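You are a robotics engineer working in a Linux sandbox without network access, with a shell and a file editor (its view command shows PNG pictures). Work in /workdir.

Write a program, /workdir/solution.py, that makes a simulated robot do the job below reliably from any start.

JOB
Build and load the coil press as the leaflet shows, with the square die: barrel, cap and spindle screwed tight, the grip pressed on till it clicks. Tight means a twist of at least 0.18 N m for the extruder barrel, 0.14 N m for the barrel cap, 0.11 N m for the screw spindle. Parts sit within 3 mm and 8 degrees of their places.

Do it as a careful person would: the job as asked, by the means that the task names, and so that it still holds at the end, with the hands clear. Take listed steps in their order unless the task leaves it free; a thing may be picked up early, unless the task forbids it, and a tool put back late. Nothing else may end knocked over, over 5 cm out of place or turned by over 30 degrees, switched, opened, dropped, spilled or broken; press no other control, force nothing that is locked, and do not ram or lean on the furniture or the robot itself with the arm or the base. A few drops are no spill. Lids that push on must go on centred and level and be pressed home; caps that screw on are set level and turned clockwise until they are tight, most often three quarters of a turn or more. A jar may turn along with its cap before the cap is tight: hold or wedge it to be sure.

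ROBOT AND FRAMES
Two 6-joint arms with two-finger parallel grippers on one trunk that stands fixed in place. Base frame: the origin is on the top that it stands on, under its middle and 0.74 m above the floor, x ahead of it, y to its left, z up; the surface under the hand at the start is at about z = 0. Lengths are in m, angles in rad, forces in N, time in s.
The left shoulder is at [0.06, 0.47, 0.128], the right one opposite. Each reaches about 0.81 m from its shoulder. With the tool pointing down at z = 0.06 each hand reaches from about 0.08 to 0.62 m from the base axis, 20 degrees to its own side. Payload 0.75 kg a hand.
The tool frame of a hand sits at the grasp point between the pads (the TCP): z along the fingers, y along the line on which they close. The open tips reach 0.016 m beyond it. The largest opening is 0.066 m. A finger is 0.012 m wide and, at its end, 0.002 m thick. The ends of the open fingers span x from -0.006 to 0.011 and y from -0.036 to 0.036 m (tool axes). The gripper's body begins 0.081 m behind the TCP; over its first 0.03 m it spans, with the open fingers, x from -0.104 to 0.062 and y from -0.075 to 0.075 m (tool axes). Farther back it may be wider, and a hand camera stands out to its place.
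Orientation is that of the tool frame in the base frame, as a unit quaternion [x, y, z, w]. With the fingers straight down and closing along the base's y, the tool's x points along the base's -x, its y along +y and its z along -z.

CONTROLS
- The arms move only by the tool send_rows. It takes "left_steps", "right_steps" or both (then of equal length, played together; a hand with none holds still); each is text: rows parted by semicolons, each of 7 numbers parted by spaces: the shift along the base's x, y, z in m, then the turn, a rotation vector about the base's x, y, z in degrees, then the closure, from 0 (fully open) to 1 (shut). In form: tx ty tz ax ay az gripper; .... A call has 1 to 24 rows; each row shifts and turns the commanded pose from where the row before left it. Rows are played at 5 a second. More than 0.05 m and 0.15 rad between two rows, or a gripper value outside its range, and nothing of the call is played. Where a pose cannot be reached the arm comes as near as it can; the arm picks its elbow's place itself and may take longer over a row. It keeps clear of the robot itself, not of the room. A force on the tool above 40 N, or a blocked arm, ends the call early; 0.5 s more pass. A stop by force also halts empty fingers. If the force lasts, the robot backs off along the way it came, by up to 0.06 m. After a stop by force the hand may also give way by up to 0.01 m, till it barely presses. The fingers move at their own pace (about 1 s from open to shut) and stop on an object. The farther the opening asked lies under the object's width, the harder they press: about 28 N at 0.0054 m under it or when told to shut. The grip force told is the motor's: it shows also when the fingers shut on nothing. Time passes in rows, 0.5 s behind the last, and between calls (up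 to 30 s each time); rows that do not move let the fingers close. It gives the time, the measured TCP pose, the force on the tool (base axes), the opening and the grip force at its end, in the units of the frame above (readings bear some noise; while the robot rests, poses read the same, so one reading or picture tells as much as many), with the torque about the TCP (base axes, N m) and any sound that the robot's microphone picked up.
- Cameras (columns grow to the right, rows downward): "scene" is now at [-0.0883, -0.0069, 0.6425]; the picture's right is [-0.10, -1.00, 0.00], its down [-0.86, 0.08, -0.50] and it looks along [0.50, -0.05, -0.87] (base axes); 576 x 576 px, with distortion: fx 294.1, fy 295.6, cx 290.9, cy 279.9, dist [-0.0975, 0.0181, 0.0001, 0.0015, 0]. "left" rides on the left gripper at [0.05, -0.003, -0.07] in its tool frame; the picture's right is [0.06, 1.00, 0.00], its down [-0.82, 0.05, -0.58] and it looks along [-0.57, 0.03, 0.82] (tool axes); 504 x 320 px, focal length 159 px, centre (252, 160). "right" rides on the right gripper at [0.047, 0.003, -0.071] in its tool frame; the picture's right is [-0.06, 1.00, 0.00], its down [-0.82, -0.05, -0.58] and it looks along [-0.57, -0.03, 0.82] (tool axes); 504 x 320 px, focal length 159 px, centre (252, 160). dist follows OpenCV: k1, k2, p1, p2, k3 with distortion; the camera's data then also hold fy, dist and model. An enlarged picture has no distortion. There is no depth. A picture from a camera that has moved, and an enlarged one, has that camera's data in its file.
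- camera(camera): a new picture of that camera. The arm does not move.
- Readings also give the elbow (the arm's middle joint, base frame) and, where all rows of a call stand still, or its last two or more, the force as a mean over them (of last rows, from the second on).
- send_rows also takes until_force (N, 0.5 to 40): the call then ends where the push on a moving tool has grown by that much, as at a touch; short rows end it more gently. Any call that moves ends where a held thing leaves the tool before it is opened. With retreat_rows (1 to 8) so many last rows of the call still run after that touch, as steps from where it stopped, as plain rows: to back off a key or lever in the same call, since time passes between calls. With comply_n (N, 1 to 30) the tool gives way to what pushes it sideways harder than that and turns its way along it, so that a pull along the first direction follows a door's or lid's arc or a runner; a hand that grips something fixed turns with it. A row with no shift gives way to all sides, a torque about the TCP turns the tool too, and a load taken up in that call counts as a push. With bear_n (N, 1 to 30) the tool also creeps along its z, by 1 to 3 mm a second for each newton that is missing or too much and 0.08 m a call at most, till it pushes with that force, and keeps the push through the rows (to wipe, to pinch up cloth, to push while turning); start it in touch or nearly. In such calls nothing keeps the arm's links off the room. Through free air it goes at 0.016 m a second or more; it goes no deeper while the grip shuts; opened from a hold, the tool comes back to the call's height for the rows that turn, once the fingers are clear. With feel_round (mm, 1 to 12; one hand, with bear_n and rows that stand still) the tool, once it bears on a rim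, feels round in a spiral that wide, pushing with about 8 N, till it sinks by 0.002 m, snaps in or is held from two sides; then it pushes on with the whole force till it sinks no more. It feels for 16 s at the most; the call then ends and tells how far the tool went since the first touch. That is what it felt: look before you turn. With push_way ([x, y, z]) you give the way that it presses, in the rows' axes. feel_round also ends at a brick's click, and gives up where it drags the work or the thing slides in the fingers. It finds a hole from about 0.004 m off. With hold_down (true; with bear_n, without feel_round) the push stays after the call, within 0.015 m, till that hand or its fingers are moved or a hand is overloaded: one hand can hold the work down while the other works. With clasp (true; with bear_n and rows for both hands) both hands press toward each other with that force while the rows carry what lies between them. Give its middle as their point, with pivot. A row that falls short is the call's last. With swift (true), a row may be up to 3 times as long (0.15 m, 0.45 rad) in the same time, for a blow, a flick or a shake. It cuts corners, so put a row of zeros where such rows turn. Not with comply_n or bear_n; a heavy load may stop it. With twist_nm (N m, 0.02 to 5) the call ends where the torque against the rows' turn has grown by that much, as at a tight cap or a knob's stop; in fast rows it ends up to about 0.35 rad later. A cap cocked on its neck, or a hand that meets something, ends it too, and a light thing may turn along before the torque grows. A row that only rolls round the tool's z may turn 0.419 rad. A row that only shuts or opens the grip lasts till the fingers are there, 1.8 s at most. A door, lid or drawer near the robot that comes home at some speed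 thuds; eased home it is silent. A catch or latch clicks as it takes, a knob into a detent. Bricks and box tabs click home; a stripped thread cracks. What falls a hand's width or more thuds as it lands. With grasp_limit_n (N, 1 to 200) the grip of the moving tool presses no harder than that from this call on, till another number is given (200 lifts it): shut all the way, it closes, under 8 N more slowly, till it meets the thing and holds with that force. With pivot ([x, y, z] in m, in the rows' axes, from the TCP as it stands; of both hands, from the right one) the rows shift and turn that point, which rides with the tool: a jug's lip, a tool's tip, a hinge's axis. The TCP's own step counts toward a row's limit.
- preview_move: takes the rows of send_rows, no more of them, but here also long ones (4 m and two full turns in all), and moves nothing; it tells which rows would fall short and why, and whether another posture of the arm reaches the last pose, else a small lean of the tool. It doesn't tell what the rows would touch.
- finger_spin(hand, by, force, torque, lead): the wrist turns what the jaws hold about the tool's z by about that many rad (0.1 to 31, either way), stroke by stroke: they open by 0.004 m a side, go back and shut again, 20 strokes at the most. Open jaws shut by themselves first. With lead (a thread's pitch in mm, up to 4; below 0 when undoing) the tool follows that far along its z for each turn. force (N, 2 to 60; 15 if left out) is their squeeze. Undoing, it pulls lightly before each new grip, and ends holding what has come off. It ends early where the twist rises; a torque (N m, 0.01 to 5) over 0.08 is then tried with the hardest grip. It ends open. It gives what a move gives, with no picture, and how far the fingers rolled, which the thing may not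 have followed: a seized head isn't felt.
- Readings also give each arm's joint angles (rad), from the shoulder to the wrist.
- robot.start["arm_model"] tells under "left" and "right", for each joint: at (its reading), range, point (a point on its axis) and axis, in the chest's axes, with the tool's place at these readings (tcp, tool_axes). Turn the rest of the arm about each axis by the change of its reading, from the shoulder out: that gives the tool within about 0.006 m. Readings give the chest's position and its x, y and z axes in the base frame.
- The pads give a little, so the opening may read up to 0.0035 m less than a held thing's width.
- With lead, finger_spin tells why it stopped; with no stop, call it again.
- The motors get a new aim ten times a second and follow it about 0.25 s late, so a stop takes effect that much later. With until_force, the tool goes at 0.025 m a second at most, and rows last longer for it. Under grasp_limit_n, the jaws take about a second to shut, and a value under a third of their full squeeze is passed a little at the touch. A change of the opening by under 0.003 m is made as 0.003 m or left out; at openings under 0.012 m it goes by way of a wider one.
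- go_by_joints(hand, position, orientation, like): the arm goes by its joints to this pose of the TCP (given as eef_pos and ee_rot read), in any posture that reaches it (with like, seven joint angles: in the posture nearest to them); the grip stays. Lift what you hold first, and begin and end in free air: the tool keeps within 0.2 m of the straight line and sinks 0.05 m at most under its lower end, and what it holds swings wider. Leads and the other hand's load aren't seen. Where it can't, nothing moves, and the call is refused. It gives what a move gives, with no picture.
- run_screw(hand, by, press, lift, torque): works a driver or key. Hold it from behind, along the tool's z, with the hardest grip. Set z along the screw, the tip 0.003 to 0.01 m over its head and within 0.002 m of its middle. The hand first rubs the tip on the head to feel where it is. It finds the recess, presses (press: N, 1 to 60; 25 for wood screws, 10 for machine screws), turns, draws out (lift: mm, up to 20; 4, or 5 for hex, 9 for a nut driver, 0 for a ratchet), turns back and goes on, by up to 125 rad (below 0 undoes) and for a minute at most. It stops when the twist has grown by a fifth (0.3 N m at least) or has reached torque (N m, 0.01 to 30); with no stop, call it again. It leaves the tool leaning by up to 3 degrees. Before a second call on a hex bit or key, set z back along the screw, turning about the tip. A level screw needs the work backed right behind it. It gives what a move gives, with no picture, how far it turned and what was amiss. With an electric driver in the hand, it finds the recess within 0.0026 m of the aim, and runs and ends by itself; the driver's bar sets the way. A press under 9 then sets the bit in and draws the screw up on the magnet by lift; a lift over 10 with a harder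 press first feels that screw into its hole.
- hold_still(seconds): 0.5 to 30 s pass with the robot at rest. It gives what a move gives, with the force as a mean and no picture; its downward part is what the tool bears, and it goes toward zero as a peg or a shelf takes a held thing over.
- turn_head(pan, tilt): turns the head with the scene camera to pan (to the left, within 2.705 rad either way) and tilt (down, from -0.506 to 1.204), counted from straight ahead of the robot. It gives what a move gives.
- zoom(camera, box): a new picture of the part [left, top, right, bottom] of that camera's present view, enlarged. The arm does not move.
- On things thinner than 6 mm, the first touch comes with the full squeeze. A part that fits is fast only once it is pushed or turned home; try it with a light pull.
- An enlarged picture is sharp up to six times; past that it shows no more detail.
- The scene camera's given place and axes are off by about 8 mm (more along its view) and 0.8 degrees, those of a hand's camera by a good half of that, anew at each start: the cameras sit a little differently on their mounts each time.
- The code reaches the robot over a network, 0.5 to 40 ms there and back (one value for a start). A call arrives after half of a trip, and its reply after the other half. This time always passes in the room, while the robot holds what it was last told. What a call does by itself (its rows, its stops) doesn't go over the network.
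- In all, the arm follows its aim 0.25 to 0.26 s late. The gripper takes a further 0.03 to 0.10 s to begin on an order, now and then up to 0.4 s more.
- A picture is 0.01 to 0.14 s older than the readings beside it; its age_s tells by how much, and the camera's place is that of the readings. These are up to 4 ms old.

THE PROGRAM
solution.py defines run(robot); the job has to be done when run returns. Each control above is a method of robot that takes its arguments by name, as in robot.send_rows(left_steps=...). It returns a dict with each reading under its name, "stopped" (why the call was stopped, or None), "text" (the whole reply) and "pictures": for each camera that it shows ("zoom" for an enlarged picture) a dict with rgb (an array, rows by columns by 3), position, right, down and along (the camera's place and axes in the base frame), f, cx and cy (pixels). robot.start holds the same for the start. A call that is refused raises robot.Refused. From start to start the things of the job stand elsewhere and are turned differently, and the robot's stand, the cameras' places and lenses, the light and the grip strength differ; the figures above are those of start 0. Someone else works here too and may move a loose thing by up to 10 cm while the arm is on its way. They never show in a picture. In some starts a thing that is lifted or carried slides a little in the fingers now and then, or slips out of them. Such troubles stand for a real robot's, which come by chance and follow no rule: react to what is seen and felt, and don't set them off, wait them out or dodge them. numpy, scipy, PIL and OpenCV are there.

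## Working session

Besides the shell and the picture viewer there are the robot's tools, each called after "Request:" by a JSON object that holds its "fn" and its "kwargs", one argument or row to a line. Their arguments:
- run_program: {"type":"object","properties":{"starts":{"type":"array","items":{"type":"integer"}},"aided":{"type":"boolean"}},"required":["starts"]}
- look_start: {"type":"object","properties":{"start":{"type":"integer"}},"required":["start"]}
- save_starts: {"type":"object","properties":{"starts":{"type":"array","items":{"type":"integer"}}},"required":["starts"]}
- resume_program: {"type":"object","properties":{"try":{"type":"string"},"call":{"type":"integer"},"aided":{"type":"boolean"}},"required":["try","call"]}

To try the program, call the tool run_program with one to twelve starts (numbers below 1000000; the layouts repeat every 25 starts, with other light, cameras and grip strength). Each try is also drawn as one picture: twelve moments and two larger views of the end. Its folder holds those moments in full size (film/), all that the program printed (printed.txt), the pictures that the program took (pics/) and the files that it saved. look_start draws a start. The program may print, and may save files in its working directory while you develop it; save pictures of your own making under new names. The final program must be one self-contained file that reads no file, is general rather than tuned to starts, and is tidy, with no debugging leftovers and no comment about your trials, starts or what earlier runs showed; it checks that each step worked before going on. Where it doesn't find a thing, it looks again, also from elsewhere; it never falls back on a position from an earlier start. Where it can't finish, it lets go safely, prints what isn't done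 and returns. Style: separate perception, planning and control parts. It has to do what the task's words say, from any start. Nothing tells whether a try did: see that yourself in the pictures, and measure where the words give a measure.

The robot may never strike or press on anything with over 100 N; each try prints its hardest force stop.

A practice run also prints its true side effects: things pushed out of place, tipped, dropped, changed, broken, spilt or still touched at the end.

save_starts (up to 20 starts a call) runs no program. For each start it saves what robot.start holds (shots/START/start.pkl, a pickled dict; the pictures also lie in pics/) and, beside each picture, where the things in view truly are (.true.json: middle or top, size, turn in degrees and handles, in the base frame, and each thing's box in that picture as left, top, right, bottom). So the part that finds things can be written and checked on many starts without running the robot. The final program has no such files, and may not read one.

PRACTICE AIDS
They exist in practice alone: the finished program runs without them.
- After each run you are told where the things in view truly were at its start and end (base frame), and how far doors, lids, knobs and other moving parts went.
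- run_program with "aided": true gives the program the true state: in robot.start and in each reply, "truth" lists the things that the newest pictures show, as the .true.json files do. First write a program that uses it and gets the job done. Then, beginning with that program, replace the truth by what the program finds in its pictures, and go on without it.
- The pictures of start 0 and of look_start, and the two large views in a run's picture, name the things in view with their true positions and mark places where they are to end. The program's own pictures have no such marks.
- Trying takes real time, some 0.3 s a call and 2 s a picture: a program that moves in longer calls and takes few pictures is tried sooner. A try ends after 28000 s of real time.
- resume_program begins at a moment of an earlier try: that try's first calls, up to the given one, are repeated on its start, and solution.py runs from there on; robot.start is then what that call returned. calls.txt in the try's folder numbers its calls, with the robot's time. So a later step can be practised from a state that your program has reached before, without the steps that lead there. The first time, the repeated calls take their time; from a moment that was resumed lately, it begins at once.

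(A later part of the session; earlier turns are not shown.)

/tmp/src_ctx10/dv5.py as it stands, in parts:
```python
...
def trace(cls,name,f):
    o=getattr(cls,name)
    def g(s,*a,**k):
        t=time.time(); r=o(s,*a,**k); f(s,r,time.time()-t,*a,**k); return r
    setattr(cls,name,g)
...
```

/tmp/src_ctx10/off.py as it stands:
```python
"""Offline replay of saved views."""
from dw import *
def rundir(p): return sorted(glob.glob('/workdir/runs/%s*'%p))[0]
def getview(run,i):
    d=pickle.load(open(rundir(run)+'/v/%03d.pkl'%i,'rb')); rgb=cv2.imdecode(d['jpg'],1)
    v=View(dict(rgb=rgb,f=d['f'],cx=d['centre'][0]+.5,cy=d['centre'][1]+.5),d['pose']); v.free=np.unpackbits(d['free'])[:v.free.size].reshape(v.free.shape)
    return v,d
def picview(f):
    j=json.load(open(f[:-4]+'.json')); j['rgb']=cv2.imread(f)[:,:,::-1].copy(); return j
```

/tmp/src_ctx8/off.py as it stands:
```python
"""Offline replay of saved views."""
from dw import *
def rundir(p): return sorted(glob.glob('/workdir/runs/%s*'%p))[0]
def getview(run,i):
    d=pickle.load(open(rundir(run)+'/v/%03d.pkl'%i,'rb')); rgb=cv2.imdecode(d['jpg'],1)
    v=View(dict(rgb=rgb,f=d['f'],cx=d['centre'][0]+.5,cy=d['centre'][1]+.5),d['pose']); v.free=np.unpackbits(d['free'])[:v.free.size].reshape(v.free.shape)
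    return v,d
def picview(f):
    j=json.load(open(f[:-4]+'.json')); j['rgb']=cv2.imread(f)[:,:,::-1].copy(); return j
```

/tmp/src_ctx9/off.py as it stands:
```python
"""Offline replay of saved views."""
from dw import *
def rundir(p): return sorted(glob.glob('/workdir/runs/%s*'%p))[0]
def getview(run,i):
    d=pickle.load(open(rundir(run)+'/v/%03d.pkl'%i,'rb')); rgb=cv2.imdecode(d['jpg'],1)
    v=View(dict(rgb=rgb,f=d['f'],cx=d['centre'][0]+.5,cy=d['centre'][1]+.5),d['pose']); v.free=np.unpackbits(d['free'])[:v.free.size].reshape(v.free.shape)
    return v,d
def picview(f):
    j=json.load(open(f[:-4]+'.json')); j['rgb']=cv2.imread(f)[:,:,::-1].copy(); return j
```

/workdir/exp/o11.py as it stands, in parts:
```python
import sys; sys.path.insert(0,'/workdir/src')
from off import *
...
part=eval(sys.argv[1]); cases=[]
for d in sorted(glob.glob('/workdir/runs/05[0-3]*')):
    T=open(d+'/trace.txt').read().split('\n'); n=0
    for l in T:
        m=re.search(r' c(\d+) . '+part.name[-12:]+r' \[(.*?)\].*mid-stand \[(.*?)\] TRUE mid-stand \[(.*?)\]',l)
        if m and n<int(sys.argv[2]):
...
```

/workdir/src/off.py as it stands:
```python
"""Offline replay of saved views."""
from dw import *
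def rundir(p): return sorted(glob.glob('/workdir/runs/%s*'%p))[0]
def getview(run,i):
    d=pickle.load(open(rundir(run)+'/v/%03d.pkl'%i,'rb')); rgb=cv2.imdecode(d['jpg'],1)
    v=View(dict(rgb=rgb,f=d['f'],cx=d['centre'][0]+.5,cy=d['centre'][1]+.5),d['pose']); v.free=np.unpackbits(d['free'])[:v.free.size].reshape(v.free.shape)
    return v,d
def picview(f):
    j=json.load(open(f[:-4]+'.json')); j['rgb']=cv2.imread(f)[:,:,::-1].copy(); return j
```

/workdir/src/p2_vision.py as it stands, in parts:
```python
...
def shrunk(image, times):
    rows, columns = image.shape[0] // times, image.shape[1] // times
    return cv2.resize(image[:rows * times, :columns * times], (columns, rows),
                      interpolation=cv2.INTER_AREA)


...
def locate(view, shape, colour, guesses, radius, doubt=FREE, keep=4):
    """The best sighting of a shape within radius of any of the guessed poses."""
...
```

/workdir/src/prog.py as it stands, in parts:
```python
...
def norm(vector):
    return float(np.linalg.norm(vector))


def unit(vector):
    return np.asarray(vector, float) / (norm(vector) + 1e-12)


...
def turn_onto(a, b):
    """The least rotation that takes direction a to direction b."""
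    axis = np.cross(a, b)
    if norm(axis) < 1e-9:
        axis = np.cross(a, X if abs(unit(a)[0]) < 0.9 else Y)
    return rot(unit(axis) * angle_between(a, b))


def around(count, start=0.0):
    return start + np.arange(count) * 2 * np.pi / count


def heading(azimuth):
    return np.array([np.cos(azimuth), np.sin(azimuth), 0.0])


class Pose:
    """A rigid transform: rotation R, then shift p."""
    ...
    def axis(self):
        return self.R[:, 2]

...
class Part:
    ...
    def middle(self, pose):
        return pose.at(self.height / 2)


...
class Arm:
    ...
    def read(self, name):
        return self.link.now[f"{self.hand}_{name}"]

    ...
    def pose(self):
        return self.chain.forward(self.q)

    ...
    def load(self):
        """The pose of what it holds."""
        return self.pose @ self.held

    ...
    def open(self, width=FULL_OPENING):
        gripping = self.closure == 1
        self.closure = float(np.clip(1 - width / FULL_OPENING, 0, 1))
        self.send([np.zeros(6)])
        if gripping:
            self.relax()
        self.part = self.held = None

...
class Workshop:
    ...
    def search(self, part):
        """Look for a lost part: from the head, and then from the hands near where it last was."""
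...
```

View /workdir/view/a.png

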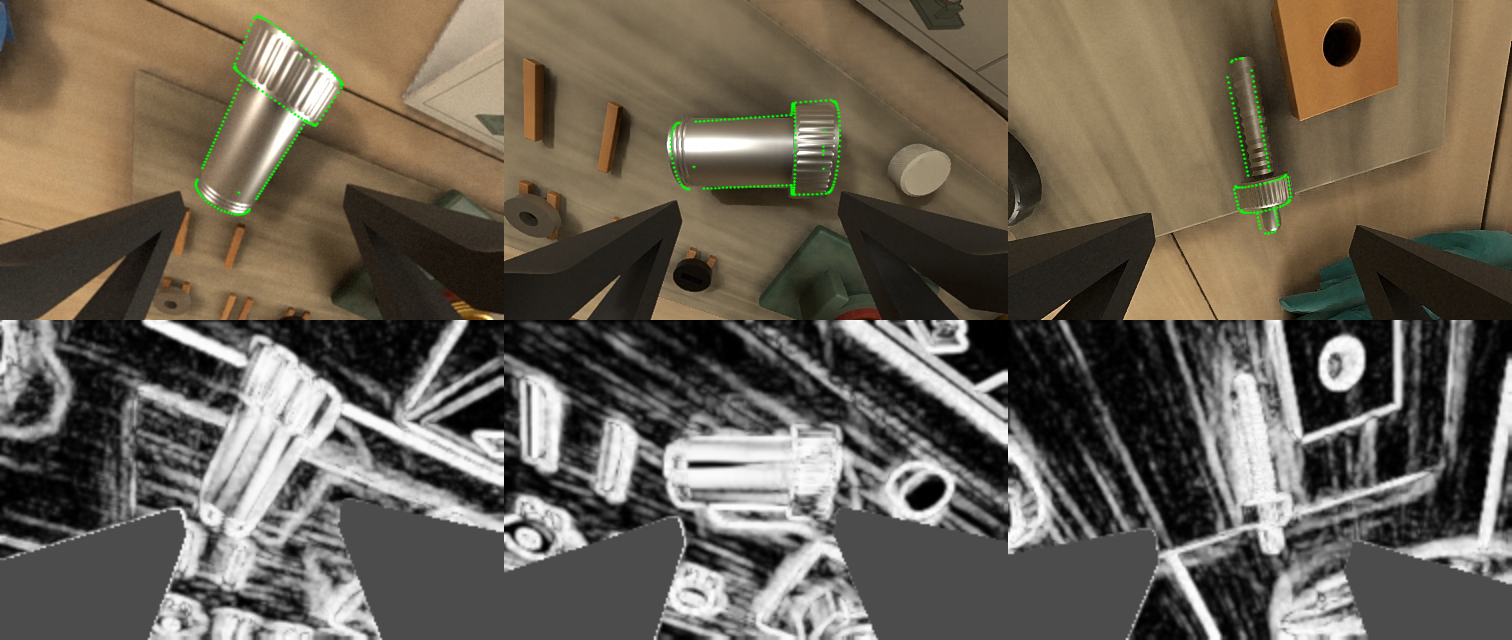

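```bash
cd /workdir && cat > exp/o12.py <<'E'
import sys; sys.path.insert(0,'/workdir/src')
from off import *
import re,prog
part=eval(sys.argv[1]); cases=[]
for d in sorted(glob.glob('/workdir/runs/05[0-3]*')):
    T=open(d+'/trace.txt').read().split('\n'); n=0
    for l in T:
        m=re.search(r' c(\d+) . '+part.name[-12:]+r' \[(.*?)\].*mid-stand \[(.*?)\] TRUE mid-stand \[(.*?)\]',l)
        if m and n<(4 if '167' in d and part is BARREL else 2):
            D=pickle.load(open(d+'/v/%03d.pkl'%int(m[1]),'rb'))
            if D['radius']==.03 and D['shape'].screen is None:
                e=(np.array(m[4].split(),float)-np.array(m[3].split(),float))/1000
                true=part.middle(D['result'].pose)+e
                if norm((true-part.middle(D['guesses'][0]))[:2])<.03: cases.append((d.split('/')[-1],int(m[1]),true)); n+=1
def edges(self,shrink,K):
    small = shrunk(self.tone, shrink)
    if K: small=small-cv2.GaussianBlur(small,(0,0),K)
    gx, gy = cv2.Sobel(small, -1, 1, 0) / 8, cv2.Sobel(small, -1, 0, 1) / 8
    xx, yy, xy = (gx * gx).sum(2), (gy * gy).sum(2), (gx * gy).sum(2)
    hidden = shrunk(self.free.astype(np.float32), shrink) < 0.99
    maps = []
    for twice in around(8):
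        along = (xx - yy) * np.cos(twice) + 2 * xy * np.sin(twice)
        evidence = np.float32(np.maximum(along, 0) ** 2 / (xx + yy + 0.03 ** 2) ** 2)
        evidence = cv2.blur(cv2.dilate(evidence, np.ones((2, 2))), (2, 2), anchor=(0, 0))
        maps.append(np.where(hidden, np.float32(0.3), evidence))
    return maps
def att(middle,n,rises):
    return [Pose(turn_onto(Z,a),middle-a*part.height/2) for a in [unit(heading(x)+r*Z) for x in around(n) for r in rises]]
out=[]; R={BARREL:(-.08,),SPINDLE:(0,.2)}[part]
for run,i,true in cases:
    v,D=getview(run,i); m=part.middle(D['guesses'][0]); row=[]
    for K,n in ((0,72),(2.5,24),(2.5,72)):
        v._maps={s:edges(v,s,K) for s in (1,2,3,4)}
        row.append(locate(v,part.shape,part.colour,att(m,n,R),.03,RESTING))
    s=[r.score for r in row]; out.append(s)
    if np.ptp(s)>.05 or min(s)<.5: print(run[-3:],i,*['| s%.2f %s %d'%(r.score,np.round(1000*(part.middle(r.pose)-true)).astype(int),np.degrees(np.arctan2(*r.pose.axis[1::-1]))) for r in row],flush=True)
print(part.name,len(out),np.round(np.mean(out,0),3))
E
export OMP_NUM_THREADS=1; python exp/o12.py BARREL > /tmp/b.txt 2>&1 & python exp/o12.py SPINDLE; wait; cat /tmp/b.txt
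```

```text
151 97 | s0.47 [ 9 -7 -6] -86 | s0.47 [ 6 -2  1] -86 | s0.47 [ 9 -7 -7] -85
167 125 | s0.46 [ 8 12  4] 85 | s0.59 [7 0 1] 83 | s0.61 [7 0 1] 83
194 83 | s0.51 [-1  2  2] 104 | s0.50 [-1  2  1] 103 | s0.51 [ 0  1 -1] 103
screw spindle 28 [0.58 0.58 0.58]
125 49 | s0.40 [ 0 -3  6] 113 | s0.74 [ 1 -1  2] -55 | s0.74 [ 1 -1  2] -56
153 31 | s0.53 [ -7   1 -20] -19 | s0.48 [ -8   2 -22] 158 | s0.56 [ -6   1 -22] -18
160 29 | s0.84 [1 1 1] -173 | s0.74 [1 2 1] -174 | s0.84 [1 1 1] -173
177 37 | s0.44 [7 6 6] -60 | s0.74 [-1  1  1] -60 | s0.74 [-1  1  0] -61
extruder barrel 31 [0.67 0.68 0.69]
```

```bash
cd /workdir && wc -l src/p*.py && cat src/p2_vision.py
```

```text
   115 src/p0_head.py
   275 src/p1_models.py
   491 src/p2_vision.py
   457 src/p3_planning.py
   232 src/p4_control.py
   368 src/p5_job.py
   332 src/p6_build.py
  2270 src/prog.py
  4540 total


# ======================================================================================
# Perception
# ======================================================================================

# Mean and spread of log(R/G), log(G/B) and log brightness over the picture's median.
COLOURS = {
    "brass": ((0.39, 1.10, 0.0), (0.14, 0.33, 3.0)),
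    "red": ((1.05, 0.30, 0.0), (0.22, 0.17, 3.0)),
    "clay": ((0.78, 0.55, 0.0), (0.12, 0.14, 3.0)),
    "blue": ((-0.30, -0.45, 0.0), (0.25, 0.28, 3.0)),
    "green": ((-0.08, 0.28, -0.5), (0.09, 0.13, 0.8)),
    "white": ((0.12, 0.23, 0.45), (0.06, 0.08, 0.45)),
    "steel": ((0.18, 0.27, 0.0), (0.2, 0.22, 3.0)),
    "black": ((0.17, 0.2, -1.4), (0.2, 0.25, 0.45)),
    "glint": ((0.08, 0.14, -0.3), (0.05, 0.08, 0.55)),      # of the lamp, on a black face
    "wood": ((0.52, 0.68, 0.0), (0.09, 0.14, 3.0)),
}
TABLE_HUE = np.float32([0.21, 0.32])

# How far a fit may stray from its guess: along the frame's axes, and about them.
FREE = np.array([0.02, 0.02, 0.02, 0.2, 0.2, 0.2])
CLOSE = np.array([0.004, 0.004, 0.004, 0.2, 0.2, 0.2])
RESTING = np.array([0.02, 0.02, 0.004, 0.2, 0.2, 0.2])
STANDING = np.array([0.02, 0.02, 0.02, 0.03, 0.03, 0.2])
UPRIGHT = np.array([0.02, 0.02, 0.02, 0.005, 0.005, 0.2])
LEVEL = np.array([0.02, 0.02, 0.02, 0.0015, 0.0015, 0.2])
FLAT = np.array([0.05, 0.05, 0.002, 0.005, 0.005, 0.2])


class View:
    """An undistorted picture and the pose of its camera in the working frame."""

    def __init__(self, picture, pose=None):
        self.rgb = picture["rgb"]
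        self.f = picture["f"]
        self.centre = np.array([picture["cx"], picture["cy"]]) - 0.5
        self.pose = pose or camera_pose(picture)
        self.size = np.array(self.rgb.shape[1::-1])
        self.free = np.ones(self.rgb.shape[:2], np.uint8)
        self._maps = {}

    def project(self, points):
        local = (np.asarray(points) - self.pose.p) @ self.pose.R
        return self.f * local[..., :2] / np.maximum(local[..., 2:], 1e-3) + self.centre

    @property
    def matrix(self):
        return np.array([[self.f, 0, self.centre[0]], [0, self.f, self.centre[1]], [0, 0, 1]])

    def ray(self, pixel):
        return self.pose.R @ np.append((np.asarray(pixel) - self.centre) / self.f, 1)

    def on_level(self, pixel, height):
        ray = self.ray(pixel)
        return self.pose.p + ray * (height - self.pose.p[2]) / ray[2]

    def pixel_size(self, point):
        return float((point - self.pose.p) @ self.pose.axis) / self.f

    def hide(self, points, margin=4):
        """Ignore from now on what lies behind the convex body that the points span."""
        hull = cv2.convexHull(np.clip(self.project(points), -9000, 9000).astype(np.int32))
        cv2.fillConvexPoly(self.free, hull, 0)
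        cv2.polylines(self.free, [hull], True, 0, 2 * margin)
        self._maps = {}

    def hide_body(self, shape, pose, margin=4):
        for z0, z1, _, outer in shape.tubes:
            self.hide(pose([outer * heading(a) + z * Z for a in around(16) for z in (z0, z1)]), margin)
        for box in shape.boxes:
            self.hide(pose(list(product(*box.T))), margin)

    def hide_mask(self, mask, margin=4):
        self.free[cv2.dilate(mask, np.ones((2 * margin + 1,) * 2)) > 0] = 0
        self._maps = {}

    def shows(self, pixels):
        within = ((pixels > 3) & (pixels < self.size - 4)).all(-1)
        x, y = np.clip(np.round(pixels).astype(int), 0, self.size - 1).T
        return within & (self.free[y, x] > 0)

    @cached_property
    def tone(self):
        return cv2.GaussianBlur(np.log(self.rgb.astype(np.float32) + 25), (0, 0), 1.0)

    @cached_property
    def chroma(self):
        level = np.log(cv2.GaussianBlur(self.rgb.astype(np.float32), (0, 0), 1.2) + 4)
        red, green, blue = cv2.split(level)
        light = np.maximum(green - np.percentile(green[::4, ::4], 60), -1.4)
        return np.dstack([red - green, green - blue, light]).astype(np.float32)

    def likeness(self, colour):
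        """How well each pixel fits one of the COLOURS, from 0 to 1."""
        if colour not in self._maps:
            mean, spread = np.float32(COLOURS[colour])
            off = (((self.chroma - mean) / spread) ** 2).sum(2)
            self._maps[colour] = 1 / (1 + (off / 3) ** 2)
        return self._maps[colour]

    def oriented_edges(self, shrink):
        """Edge evidence for eight directions of the normal, in a picture shrunk so often."""
        if shrink not in self._maps:
            small = shrunk(self.tone, shrink)
            gx, gy = cv2.Sobel(small, -1, 1, 0) / 8, cv2.Sobel(small, -1, 0, 1) / 8
            xx, yy, xy = (gx * gx).sum(2), (gy * gy).sum(2), (gx * gy).sum(2)
            hidden = shrunk(self.free.astype(np.float32), shrink) < 0.99
            maps = []
            for twice in around(8):
                along = (xx - yy) * np.cos(twice) + 2 * xy * np.sin(twice)
                evidence = np.float32(np.maximum(along, 0) ** 2 / (xx + yy + 0.03 ** 2) ** 2)
                evidence = cv2.blur(cv2.dilate(evidence, np.ones((2, 2))), (2, 2), anchor=(0, 0))
                maps.append(np.where(hidden, np.float32(0.3), evidence))
            self._maps[shrink] = maps
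        return self._maps[shrink]

    def nearest_edges(self, pixels, normals, spread):
        """For each pixel, the offset along its normal to the best edge, and its strength."""
        steps = np.arange(-int(2.5 * spread) - 3, int(2.5 * spread) + 4)
        across = normals[:, ::-1] * [1, -1]
        grid = (pixels[:, None, None] + normals[:, None, None] * steps[:, None, None]
                + across[:, None, None] * np.array([-2, 0, 2])[:, None])
        grid = grid.reshape(len(pixels), -1, 2).astype(np.float32)
        tones = cv2.remap(self.tone, grid, None, cv2.INTER_LINEAR, None, cv2.BORDER_REPLICATE)
        tones = tones.reshape(len(pixels), -1, 3, 3).mean(2)
        slope = np.linalg.norm(tones[:, 2:] - tones[:, :-2], axis=2) / 2
        before, here, after = slope[:, :-2], slope[:, 1:-1], slope[:, 2:]
        strength = ((here >= before) & (here > after)) * here ** 2 / (here ** 2 + 0.025 ** 2)
        best = (strength * np.exp(-0.5 * (steps[2:-2] / spread) ** 2)).argmax(1)
        pick = np.arange(len(pixels)), best
        bend = np.minimum(before[pick] - 2 * here[pick] + after[pick], -1e-9)
        offsets = steps[2:-2][best] + np.clip(0.5 * (before[pick] - after[pick]) / bend, -1, 1)
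        return offsets, strength[pick] * self.shows(pixels + normals * offsets[:, None])


def camera_pose(picture):
    axes = np.column_stack([picture["right"], picture["down"], picture["along"]])
    return Pose(Rotation.from_matrix(axes).as_matrix(), picture["position"])


def overhead(views, low, high, grain=0.0008):
    """Views from one place, joined to a view straight down on the table from low to high."""
    eye = views[0].pose.p
    columns, rows = np.round((np.subtract(high, low) / grain)[::-1]).astype(int)
    cy, cx = (np.array(high) - eye[:2]) / grain
    whole = View({"rgb": np.zeros((rows, columns, 3), np.uint8), "f": eye[2] / grain,
                  "cx": cx, "cy": cy}, Pose(np.column_stack([-Y, -X, -Z]), eye))
    whole.free[:] = 0
    for view in sorted(views, key=lambda view: view.f):
        rgb = cv2.GaussianBlur(view.rgb, (0, 0), max(0.4 * view.f / whole.f, 0.3))
        warp = whole.matrix @ whole.pose.R.T @ view.pose.R @ np.linalg.inv(view.matrix)
        inside = cv2.warpPerspective(np.pad(view.free[3:-3, 3:-3], 3), warp, (columns, rows)) > 0
        whole.rgb[inside] = cv2.warpPerspective(rgb, warp, (columns, rows))[inside]
        whole.free[inside] = 1
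    whole.chroma[..., :2] += TABLE_HUE - np.median(whole.chroma[whole.free > 0][::9, :2], axis=0)
    return whole


def shrunk(image, times):
    rows, columns = image.shape[0] // times, image.shape[1] // times
    return cv2.resize(image[:rows * times, :columns * times], (columns, rows),
                      interpolation=cv2.INTER_AREA)


@dataclass
class Sighting:
    pose: Pose
    edges: float = 0.0      # share of the expected edges that the picture bears out
    colour: float = 0.0     # share of the body that has the expected colour
    all_round: float = 0.0  # like edges, but low if one side of the body is hidden or lacking

    @property
    def score(self):
        return self.all_round * (0.3 + 0.7 * self.colour)

    @property
    def sure(self):
        """Whether a sighting from close by can be trusted."""
        return self.score > 0.34 and self.edges + self.score > 0.92


def sectors(pixels, normals):
    """Masks that part edge pixels by their direction from the middle and by the way they run."""
    ways = pixels - (pixels.min(0) + pixels.max(0)) / 2
    along = np.linalg.eigh(np.cov(ways.T))[1][:, 1]
    axes = np.column_stack([along, along[::-1] * [1, -1]])
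    ways = ways @ axes / (np.abs(ways @ axes).max(0) + 1e-9)
    sector = np.round(np.arctan2(ways[:, 1], ways[:, 0]) / np.pi * 4) % 8
    sector += 8 * (np.abs(normals @ along) > 0.6)
    return [sector == value for value in np.unique(sector)]


def all_round(means, masks):
    """A mean of sectors' means that the weakest pull down."""
    weights = [min(mask.sum(), 10) for mask in masks]
    return np.exp(np.average(np.log(np.add(means, 0.15)), axis=0, weights=weights)) - 0.15


def edges_in_picture(view, shape, pose, spacing, ribs_below=0.0):
    """The shape's visible edge points, about spacing pixels apart: place, pixel and normal."""
    size = view.pixel_size(pose(shape.hull.mean(0)))
    points, tangents = shape.edges(pose.inv(view.pose.p), max(spacing * size, 0.0005),
                                   size < ribs_below)
    points = pose(points)
    pixels = view.project(points)
    along = view.project(points + 1e-4 * tangents @ pose.R.T) - pixels
    along /= np.linalg.norm(along, axis=1, keepdims=True) + 1e-12
    return points, pixels, along[:, ::-1] * [1, -1]


def slide_to_match(view, shape, colour, pose, radius):
    """Shift a pose across the line of sight, by radius at most, to where it fits best."""
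    middle = pose(shape.hull.mean(0))
    size = view.pixel_size(middle)
    shrink = int(np.clip(round(0.0008 / size), 1, 4))
    reach = int(min(radius / (size * shrink), 110)) + 1
    _, pixels, normals = edges_in_picture(view, shape, pose, 4 * shrink, 0.001)
    maps = view.oriented_edges(shrink)
    bins = np.round(np.arctan2(normals[:, 1], normals[:, 0]) / np.pi * 8).astype(int) % 8

    def gather(layers, places, outside):
        total = np.full((2 * reach + 1,) * 2, outside * len(places), np.float32)
        for layer, (x, y) in zip(layers, np.round((places + 0.5) / shrink - 0.5).astype(int)):
            patch = layer[max(y - reach, 0):max(y + reach + 1, 0),
                          max(x - reach, 0):max(x + reach + 1, 0)]
            top, left = max(reach - y, 0), max(reach - x, 0)
            total[top:top + patch.shape[0], left:left + patch.shape[1]] += patch - outside
        return total / max(len(places), 1)

    masks = sectors(pixels, normals)
    score = all_round([gather([maps[b] for b in bins[mask]], pixels[mask], 0.15) for mask in masks],
                      masks)
    if colour:
        tint = shrunk(np.where(view.free, view.likeness(colour), np.float32(0.4)), shrink)
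        core = view.project(pose(shape.core))
        score *= 0.3 + 0.7 * gather([tint] * len(core), core, 0.2)
    row, column = np.unravel_index(score.argmax(), score.shape)
    pixel = view.project(middle) + shrink * np.array([column - reach, row - reach])
    shift = view.pose.p + view.ray(pixel) * size * view.f - middle
    return float(score.max()), pose.shifted(shift)


def fit_edges(view, shape, pose, spreads, prior, doubt):
    """Refine a pose until the shape's edges lie on the picture's, held loosely to a prior."""
    middle = shape.hull.mean(0)
    for spread in spreads:
        points, pixels, normals = edges_in_picture(view, shape, pose, 4, 0.00055 * (spread < 3))
        if view.shows(pixels).sum() < 8:
            break
        offsets, weights = view.nearest_edges(pixels, normals, spread)
        weights = weights * view.shows(pixels)
        local = (points - view.pose.p) @ view.pose.R
        depth = local[:, 2:]
        slope = np.hstack([normals, -(normals * local[:, :2]).sum(1, keepdims=True) / depth])
        slope = slope * view.f / depth @ view.pose.R.T
        centre = pose(middle)
        jacobian = np.hstack([slope, np.cross(points - centre, slope)])
        pull = 2 * spread ** 2 / doubt ** 2
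        wanted = np.r_[prior(middle) - centre, rotvec(prior.R @ pose.R.T)]
        step = np.zeros(6)
        for _ in range(4):
            trust = weights / (1 + ((offsets - jacobian @ step) / (0.5 * spread)) ** 2)
            step = np.linalg.solve(jacobian.T * trust @ jacobian + np.diag(pull),
                                   jacobian.T @ (trust * offsets) + pull * wanted)
        pose = pose.turned(rot(step[3:]), centre).shifted(step[:3])
    return pose


def judge(view, shape, colour, pose):
    _, pixels, normals = edges_in_picture(view, shape, pose, 3, 0.001)
    shown = view.shows(pixels)
    if shown.sum() < 8:
        return Sighting(pose)
    offsets, strength = view.nearest_edges(pixels[shown], normals[shown], 1.5)
    tint = 1.0
    if colour:
        core = view.project(pose(shape.core))
        x, y = np.round(core[view.shows(core)]).astype(int).T
        looks = [view.likeness(look)[y, x] for look in [colour] + ["glint"] * (colour == "black")]
        tint = float(np.max(looks, axis=0).mean()) if len(x) else 0.5
    support, masks = np.full(len(pixels), 0.25), sectors(pixels, normals)
    support[shown] = strength * np.exp(-0.5 * offsets ** 2)
    return Sighting(pose, float(support[shown].mean()), tint,
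                    float(all_round([support[mask].mean() for mask in masks], masks)))


def locate(view, shape, colour, guesses, radius, doubt=FREE, keep=4):
    """The best sighting of a shape within radius of any of the guessed poses."""
    middle = shape.hull.mean(0)
    if radius > 0:
        slid = sorted((slide_to_match(view, shape, colour, guess, radius) for guess in guesses),
                      key=lambda match: -match[0])
        guesses = [pose for _, pose in slid[:keep]]
    wide = float(np.clip(0.0016 / view.pixel_size(guesses[0](middle)), 2.5, 7))
    long = np.ptp(shape.hull[:, 2]) > 0.075 and doubt[3] > 0.1

    def refine(pose, prior, first):
        spreads = np.geomspace(first, 1.3, 3 + int(first))
        return judge(view, shape, colour, fit_edges(view, shape, pose, spreads, prior, doubt))

    def polish(best, prior):
        """A fit may stop short in distance, and that of a long shape in its direction: start again."""
        shares = [share for share in (-0.08, -0.045, -0.02, 0, 0.02, 0.045, 0.08)
                  if abs(share) * norm(best.pose(middle) - view.pose.p) < 2 * doubt[2]]
        restarts = [product(shares, [0], [0])]
        if long:
            restarts = [product([0], [0], (-0.13, -0.08, -0.04, 0.04, 0.08, 0.13)),
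                        product(shares, (-0.16, -0.08, 0, 0.08, 0.16), [0])]
        for changes in restarts:
            first, centre = best.pose, best.pose(middle)
            sight = centre - view.pose.p
            for share, tilt, roll in changes:
                turn = rot(tilt * unit(np.cross(first.axis, sight)) + roll * unit(sight))
                start = first.turned(turn, centre).shifted(share * sight)
                if radius > 0 or doubt is RESTING:
                    _, start = slide_to_match(view, shape, None, start, 0.005)
                best = max(best, refine(start, prior, max(wide / 2, 2)), key=lambda seen: seen.score)
        return best

    fits = [max(((refine(pose, pose, wide), pose) for pose in guesses), key=lambda fit: fit[0].score)]
    if long and radius > 0.01:      # glints on steel may lead a good guess's first fit astray
        fits += [(Sighting(pose), pose) for pose in guesses[:2]]
    return max((polish(*fit) for fit in fits), key=lambda seen: seen.score)


def peaks(view, colour, size, count):
    """Pixels amid the patches, so many pixels wide, that have most of a colour and of edges."""
    size = int(np.clip(size, 5, 150))
    tint = shrunk(view.likeness(colour) * view.free, 2)
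    busy = np.max(view.oriented_edges(2), axis=0) * shrunk(view.free, 2)
    worth = cv2.blur(tint, (size // 3 + 1,) * 2) * cv2.blur(busy, (size // 2 + 3,) * 2)
    found = []
    for _ in range(count):
        _, _, _, pixel = cv2.minMaxLoc(worth)
        found.append(2 * np.array(pixel))
        cv2.circle(worth, pixel, int(0.45 * size), 0, -1)
    return found


def scan(view, part, floor):
    """The likeliest sightings of a loose part anywhere in a view; floor gives the support's height."""
    rise = min(part.height, part.width) / 2 + 0.008 * (part.height < 0.01)
    size = max(part.width, 0.036) / view.pixel_size(view.on_level(view.size / 2, 0))
    dull = part.colour in ("steel", "white")
    matches = []
    for pixel in peaks(view, part.colour, size, 20 if dull else 5):
        middle = view.on_level(pixel, floor(view.on_level(pixel, rise)) + rise)
        if view.ray(pixel)[2] < -0.3:
            matches += [slide_to_match(view, part.shape, part.colour, guess,
                                       max(0.5 * part.height, 0.025))
                        for guess in attitudes(part, middle)]
    groups = []
    for _, pose in sorted(matches, key=lambda match: -match[0]):
        near = [group for group in groups if norm(part.middle(pose) - part.middle(group[0])) < 0.025]
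        if near:
            near[0].append(pose)
        elif len(groups) < 3 + dull:
            groups.append([pose])
    return [locate(view, part.shape, part.colour, group[:10 if dull else 4], 0, RESTING)
            for group in groups]


def find_parts(view, parts, floor, refuted=()):
    """Poses of loose parts in a view, other than the (part, point) pairs known to be false.

    The parts that stand out most claim their places first and are then hidden.
    """
    places, steel = {}, [BARREL, SPINDLE, ROUND_DIE]
    tinted = [part for part in parts if part not in steel]
    for some, least in [(tinted, 0.5), *(([part], 0.4) for part in steel), (parts, 0.3)]:
        sightings = [(part, seen) for part in some if part in parts and part not in places
                     for seen in scan(view, part, floor)]
        for part, seen in sorted(sightings, key=lambda pair: -pair[1].score):
            if (part not in places and seen.score > least
                    and view.shows(view.project(seen.pose(part.shape.core))).mean() > 0.5
                    and all(other is not part or norm(part.middle(seen.pose) - point) > 0.02
                            for other, point in refuted)):
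                places[part] = seen.pose
                view.hide_body(part.shape, seen.pose, 1)
    return places


def find_flat(view, shape, point, radius, step=0.06):
    """A sighting of a shape that stands flat within radius of a point, turned by up to a half turn."""
    guesses = [Pose(rot_z(yaw), point) for yaw in np.arange(0, np.pi, step)]
    return locate(view, shape, None, guesses, radius, FLAT, keep=8)


def find_board(coarse, fine, point):
    """The board in overhead views, whose scale is off by as much as the camera's height is."""
    rough = find_flat(coarse, BOARD.shape, point, 0.33).pose
    guesses = [rough.turned(rot_z(yaw), rough.p).shifted(share * (coarse.pose.p - rough.p))
               for share in np.arange(-0.075, 0.076, 0.0125) for yaw in (-0.03, 0, 0.03)]
    slid = sorted((slide_to_match(coarse, BOARD.shape, None, guess, 0.06) for guess in guesses),
                  key=lambda match: -match[0])
    fits = [locate(coarse, BOARD.shape, None, [pose], 0, LEVEL).pose for _, pose in slid[:8]]
    return max((locate(fine, BOARD.shape, None, [pose], 0.005, UPRIGHT) for pose in fits),
               key=lambda seen: seen.score)


def patches(mask, least):
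    """The connected patches of a mask that have more than so many pixels, the largest first."""
    mask = cv2.morphologyEx(mask.astype(np.uint8), cv2.MORPH_OPEN, np.ones((3, 3)))
    _, labels, stats, _ = cv2.connectedComponentsWithStats(mask)
    areas = stats[1:, cv2.CC_STAT_AREA]
    return [labels == 1 + i for i in np.argsort(-areas) if areas[i] > least]


def leaflet_faces(pose):
    """The corners of the leaflet's foot and of its sheet."""
    return np.split(pose(LEAFLET_EDGES.lines.reshape(-1, 3)), [8])


def find_leaflet(table):
    """The leaflet's pose in a coarse overhead view, where it is the largest pale patch."""
    redness, yellowness = cv2.split(table.chroma[..., :2] - TABLE_HUE)
    pale = patches((redness + yellowness < -0.1) & (redness > -0.22) & (table.free > 0), 2000)
    if not pale:
        return None

    def misfit(pose):
        drawn = np.zeros(table.free.shape, np.uint8)
        for face in leaflet_faces(pose):
            cv2.fillConvexPoly(drawn, cv2.convexHull(table.project(face).astype(np.int32)), 1)
        return (drawn != pale[0]).sum()

    below = table.pose.p * [1, 1, 0]
    ways = np.array([table.on_level(pixel, 0) for pixel in np.argwhere(pale[0])[::10, ::-1]]) - below
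    middle = below + unit(ways.mean(0)) * (np.linalg.norm(ways, axis=1).min() + 0.096)
    guesses = [slide_to_match(table, LEAFLET_EDGES, None, Pose(rot_z(yaw), middle), 0.08)[1]
               for yaw in around(100)]
    return locate(table, LEAFLET_EDGES, None, sorted(guesses, key=misfit)[:4], 0, FLAT).pose


def find_stand(table, press, floor):
    """The stand in an overhead view, by its green foot and the shape that rises from it."""
    outline = stacked([(press, 0), (block(75, 55, 13.5), 0)])
    feet = [table.on_level(pixel, 0.03) for pixel in peaks(table, "green", 110, 2)]
    rough = max((find_flat(table, outline, [*foot[:2], floor(foot)], 0.04, 0.13) for foot in feet),
                key=lambda seen: seen.score)
    top = locate(table, press, None, [rough.pose], 0.025, FLAT).pose
    return max(rough, find_flat(table, outline, top.p, 0, 0.13), key=lambda seen: seen.score)


def find_cloths(table):
    """A mask of the large patches of an overhead view that are greener or bluer than wood."""
    odd = ((table.chroma[..., 0] < TABLE_HUE[0] - 0.25) & (table.free > 0)).astype(np.uint8)
    cloths = np.zeros(odd.shape, np.uint8)
    for patch in patches(cv2.morphologyEx(odd, cv2.MORPH_CLOSE, np.ones((15, 15))), 4500):
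        closed = cv2.morphologyEx(patch.astype(np.uint8), cv2.MORPH_CLOSE, np.ones((45, 45)))
        outlines, _ = cv2.findContours(closed, cv2.RETR_EXTERNAL, cv2.CHAIN_APPROX_SIMPLE)
        cv2.drawContours(cloths, outlines, -1, 1, -1)
    return cloths


def find_floor(table):
    """A mask of the rug that an overhead view shows beyond the table's edge."""
    warmth = cv2.blur(table.chroma[..., :2] - TABLE_HUE, (9, 9))
    grain = cv2.resize(cv2.blur(np.max(table.oriented_edges(2), axis=0), (9, 9)), table.size)
    rug = ((warmth > 0.04) & (warmth < 0.35)).all(2) & (grain > 0.25) & (table.free > 0)
    beyond = [patch for patch in patches(rug, 15000) if patch[:40].any() or patch[-40:].any()]
    return np.any([np.zeros(rug.shape), *beyond], axis=0).astype(np.uint8)


def find_mount(view, opening):
    """The hand camera's true pose in the tool frame, from where it sees the fingers."""
    guesses = [Pose(p=depth * view.pose.axis) for depth in np.arange(-0.02, 0.021, 0.002)]
    fingers = locate(view, finger_outline(opening), None, guesses, 0.02,
                     np.repeat([0.006, 0.004], 3), keep=5)
    return fingers.pose.inv @ view.pose, fingers.edges


def fit_offsets(chain, sightings, surveyed):
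    """Joint zero errors that make all sightings of an upright landmark agree, and its place.

    A sighting is the joint angles as read and the landmark's pose in the tool frame.
    """
    doubt = np.radians([2.5, 1.5, 1.5, 5, 4, 4])

    def misfit(unknown):
        offsets, place = unknown[:6], unknown[6:]
        seen = [chain.forward(q + offsets) @ pose for q, pose in sightings]
        return np.concatenate([offsets / doubt, (place - surveyed) / [0.008, 0.008, 0.003],
                               *(np.r_[(pose.p - place) / 0.0007, pose.axis[:2] / 0.008]
                                 for pose in seen)])

    fit = least_squares(misfit, np.r_[np.zeros(6), surveyed], x_scale=0.01)
    fit = least_squares(misfit, fit.x, x_scale=0.01, loss="soft_l1")
    return fit.x[:6], fit.x[6:], float(np.median(np.abs(fit.fun[9:])))
```

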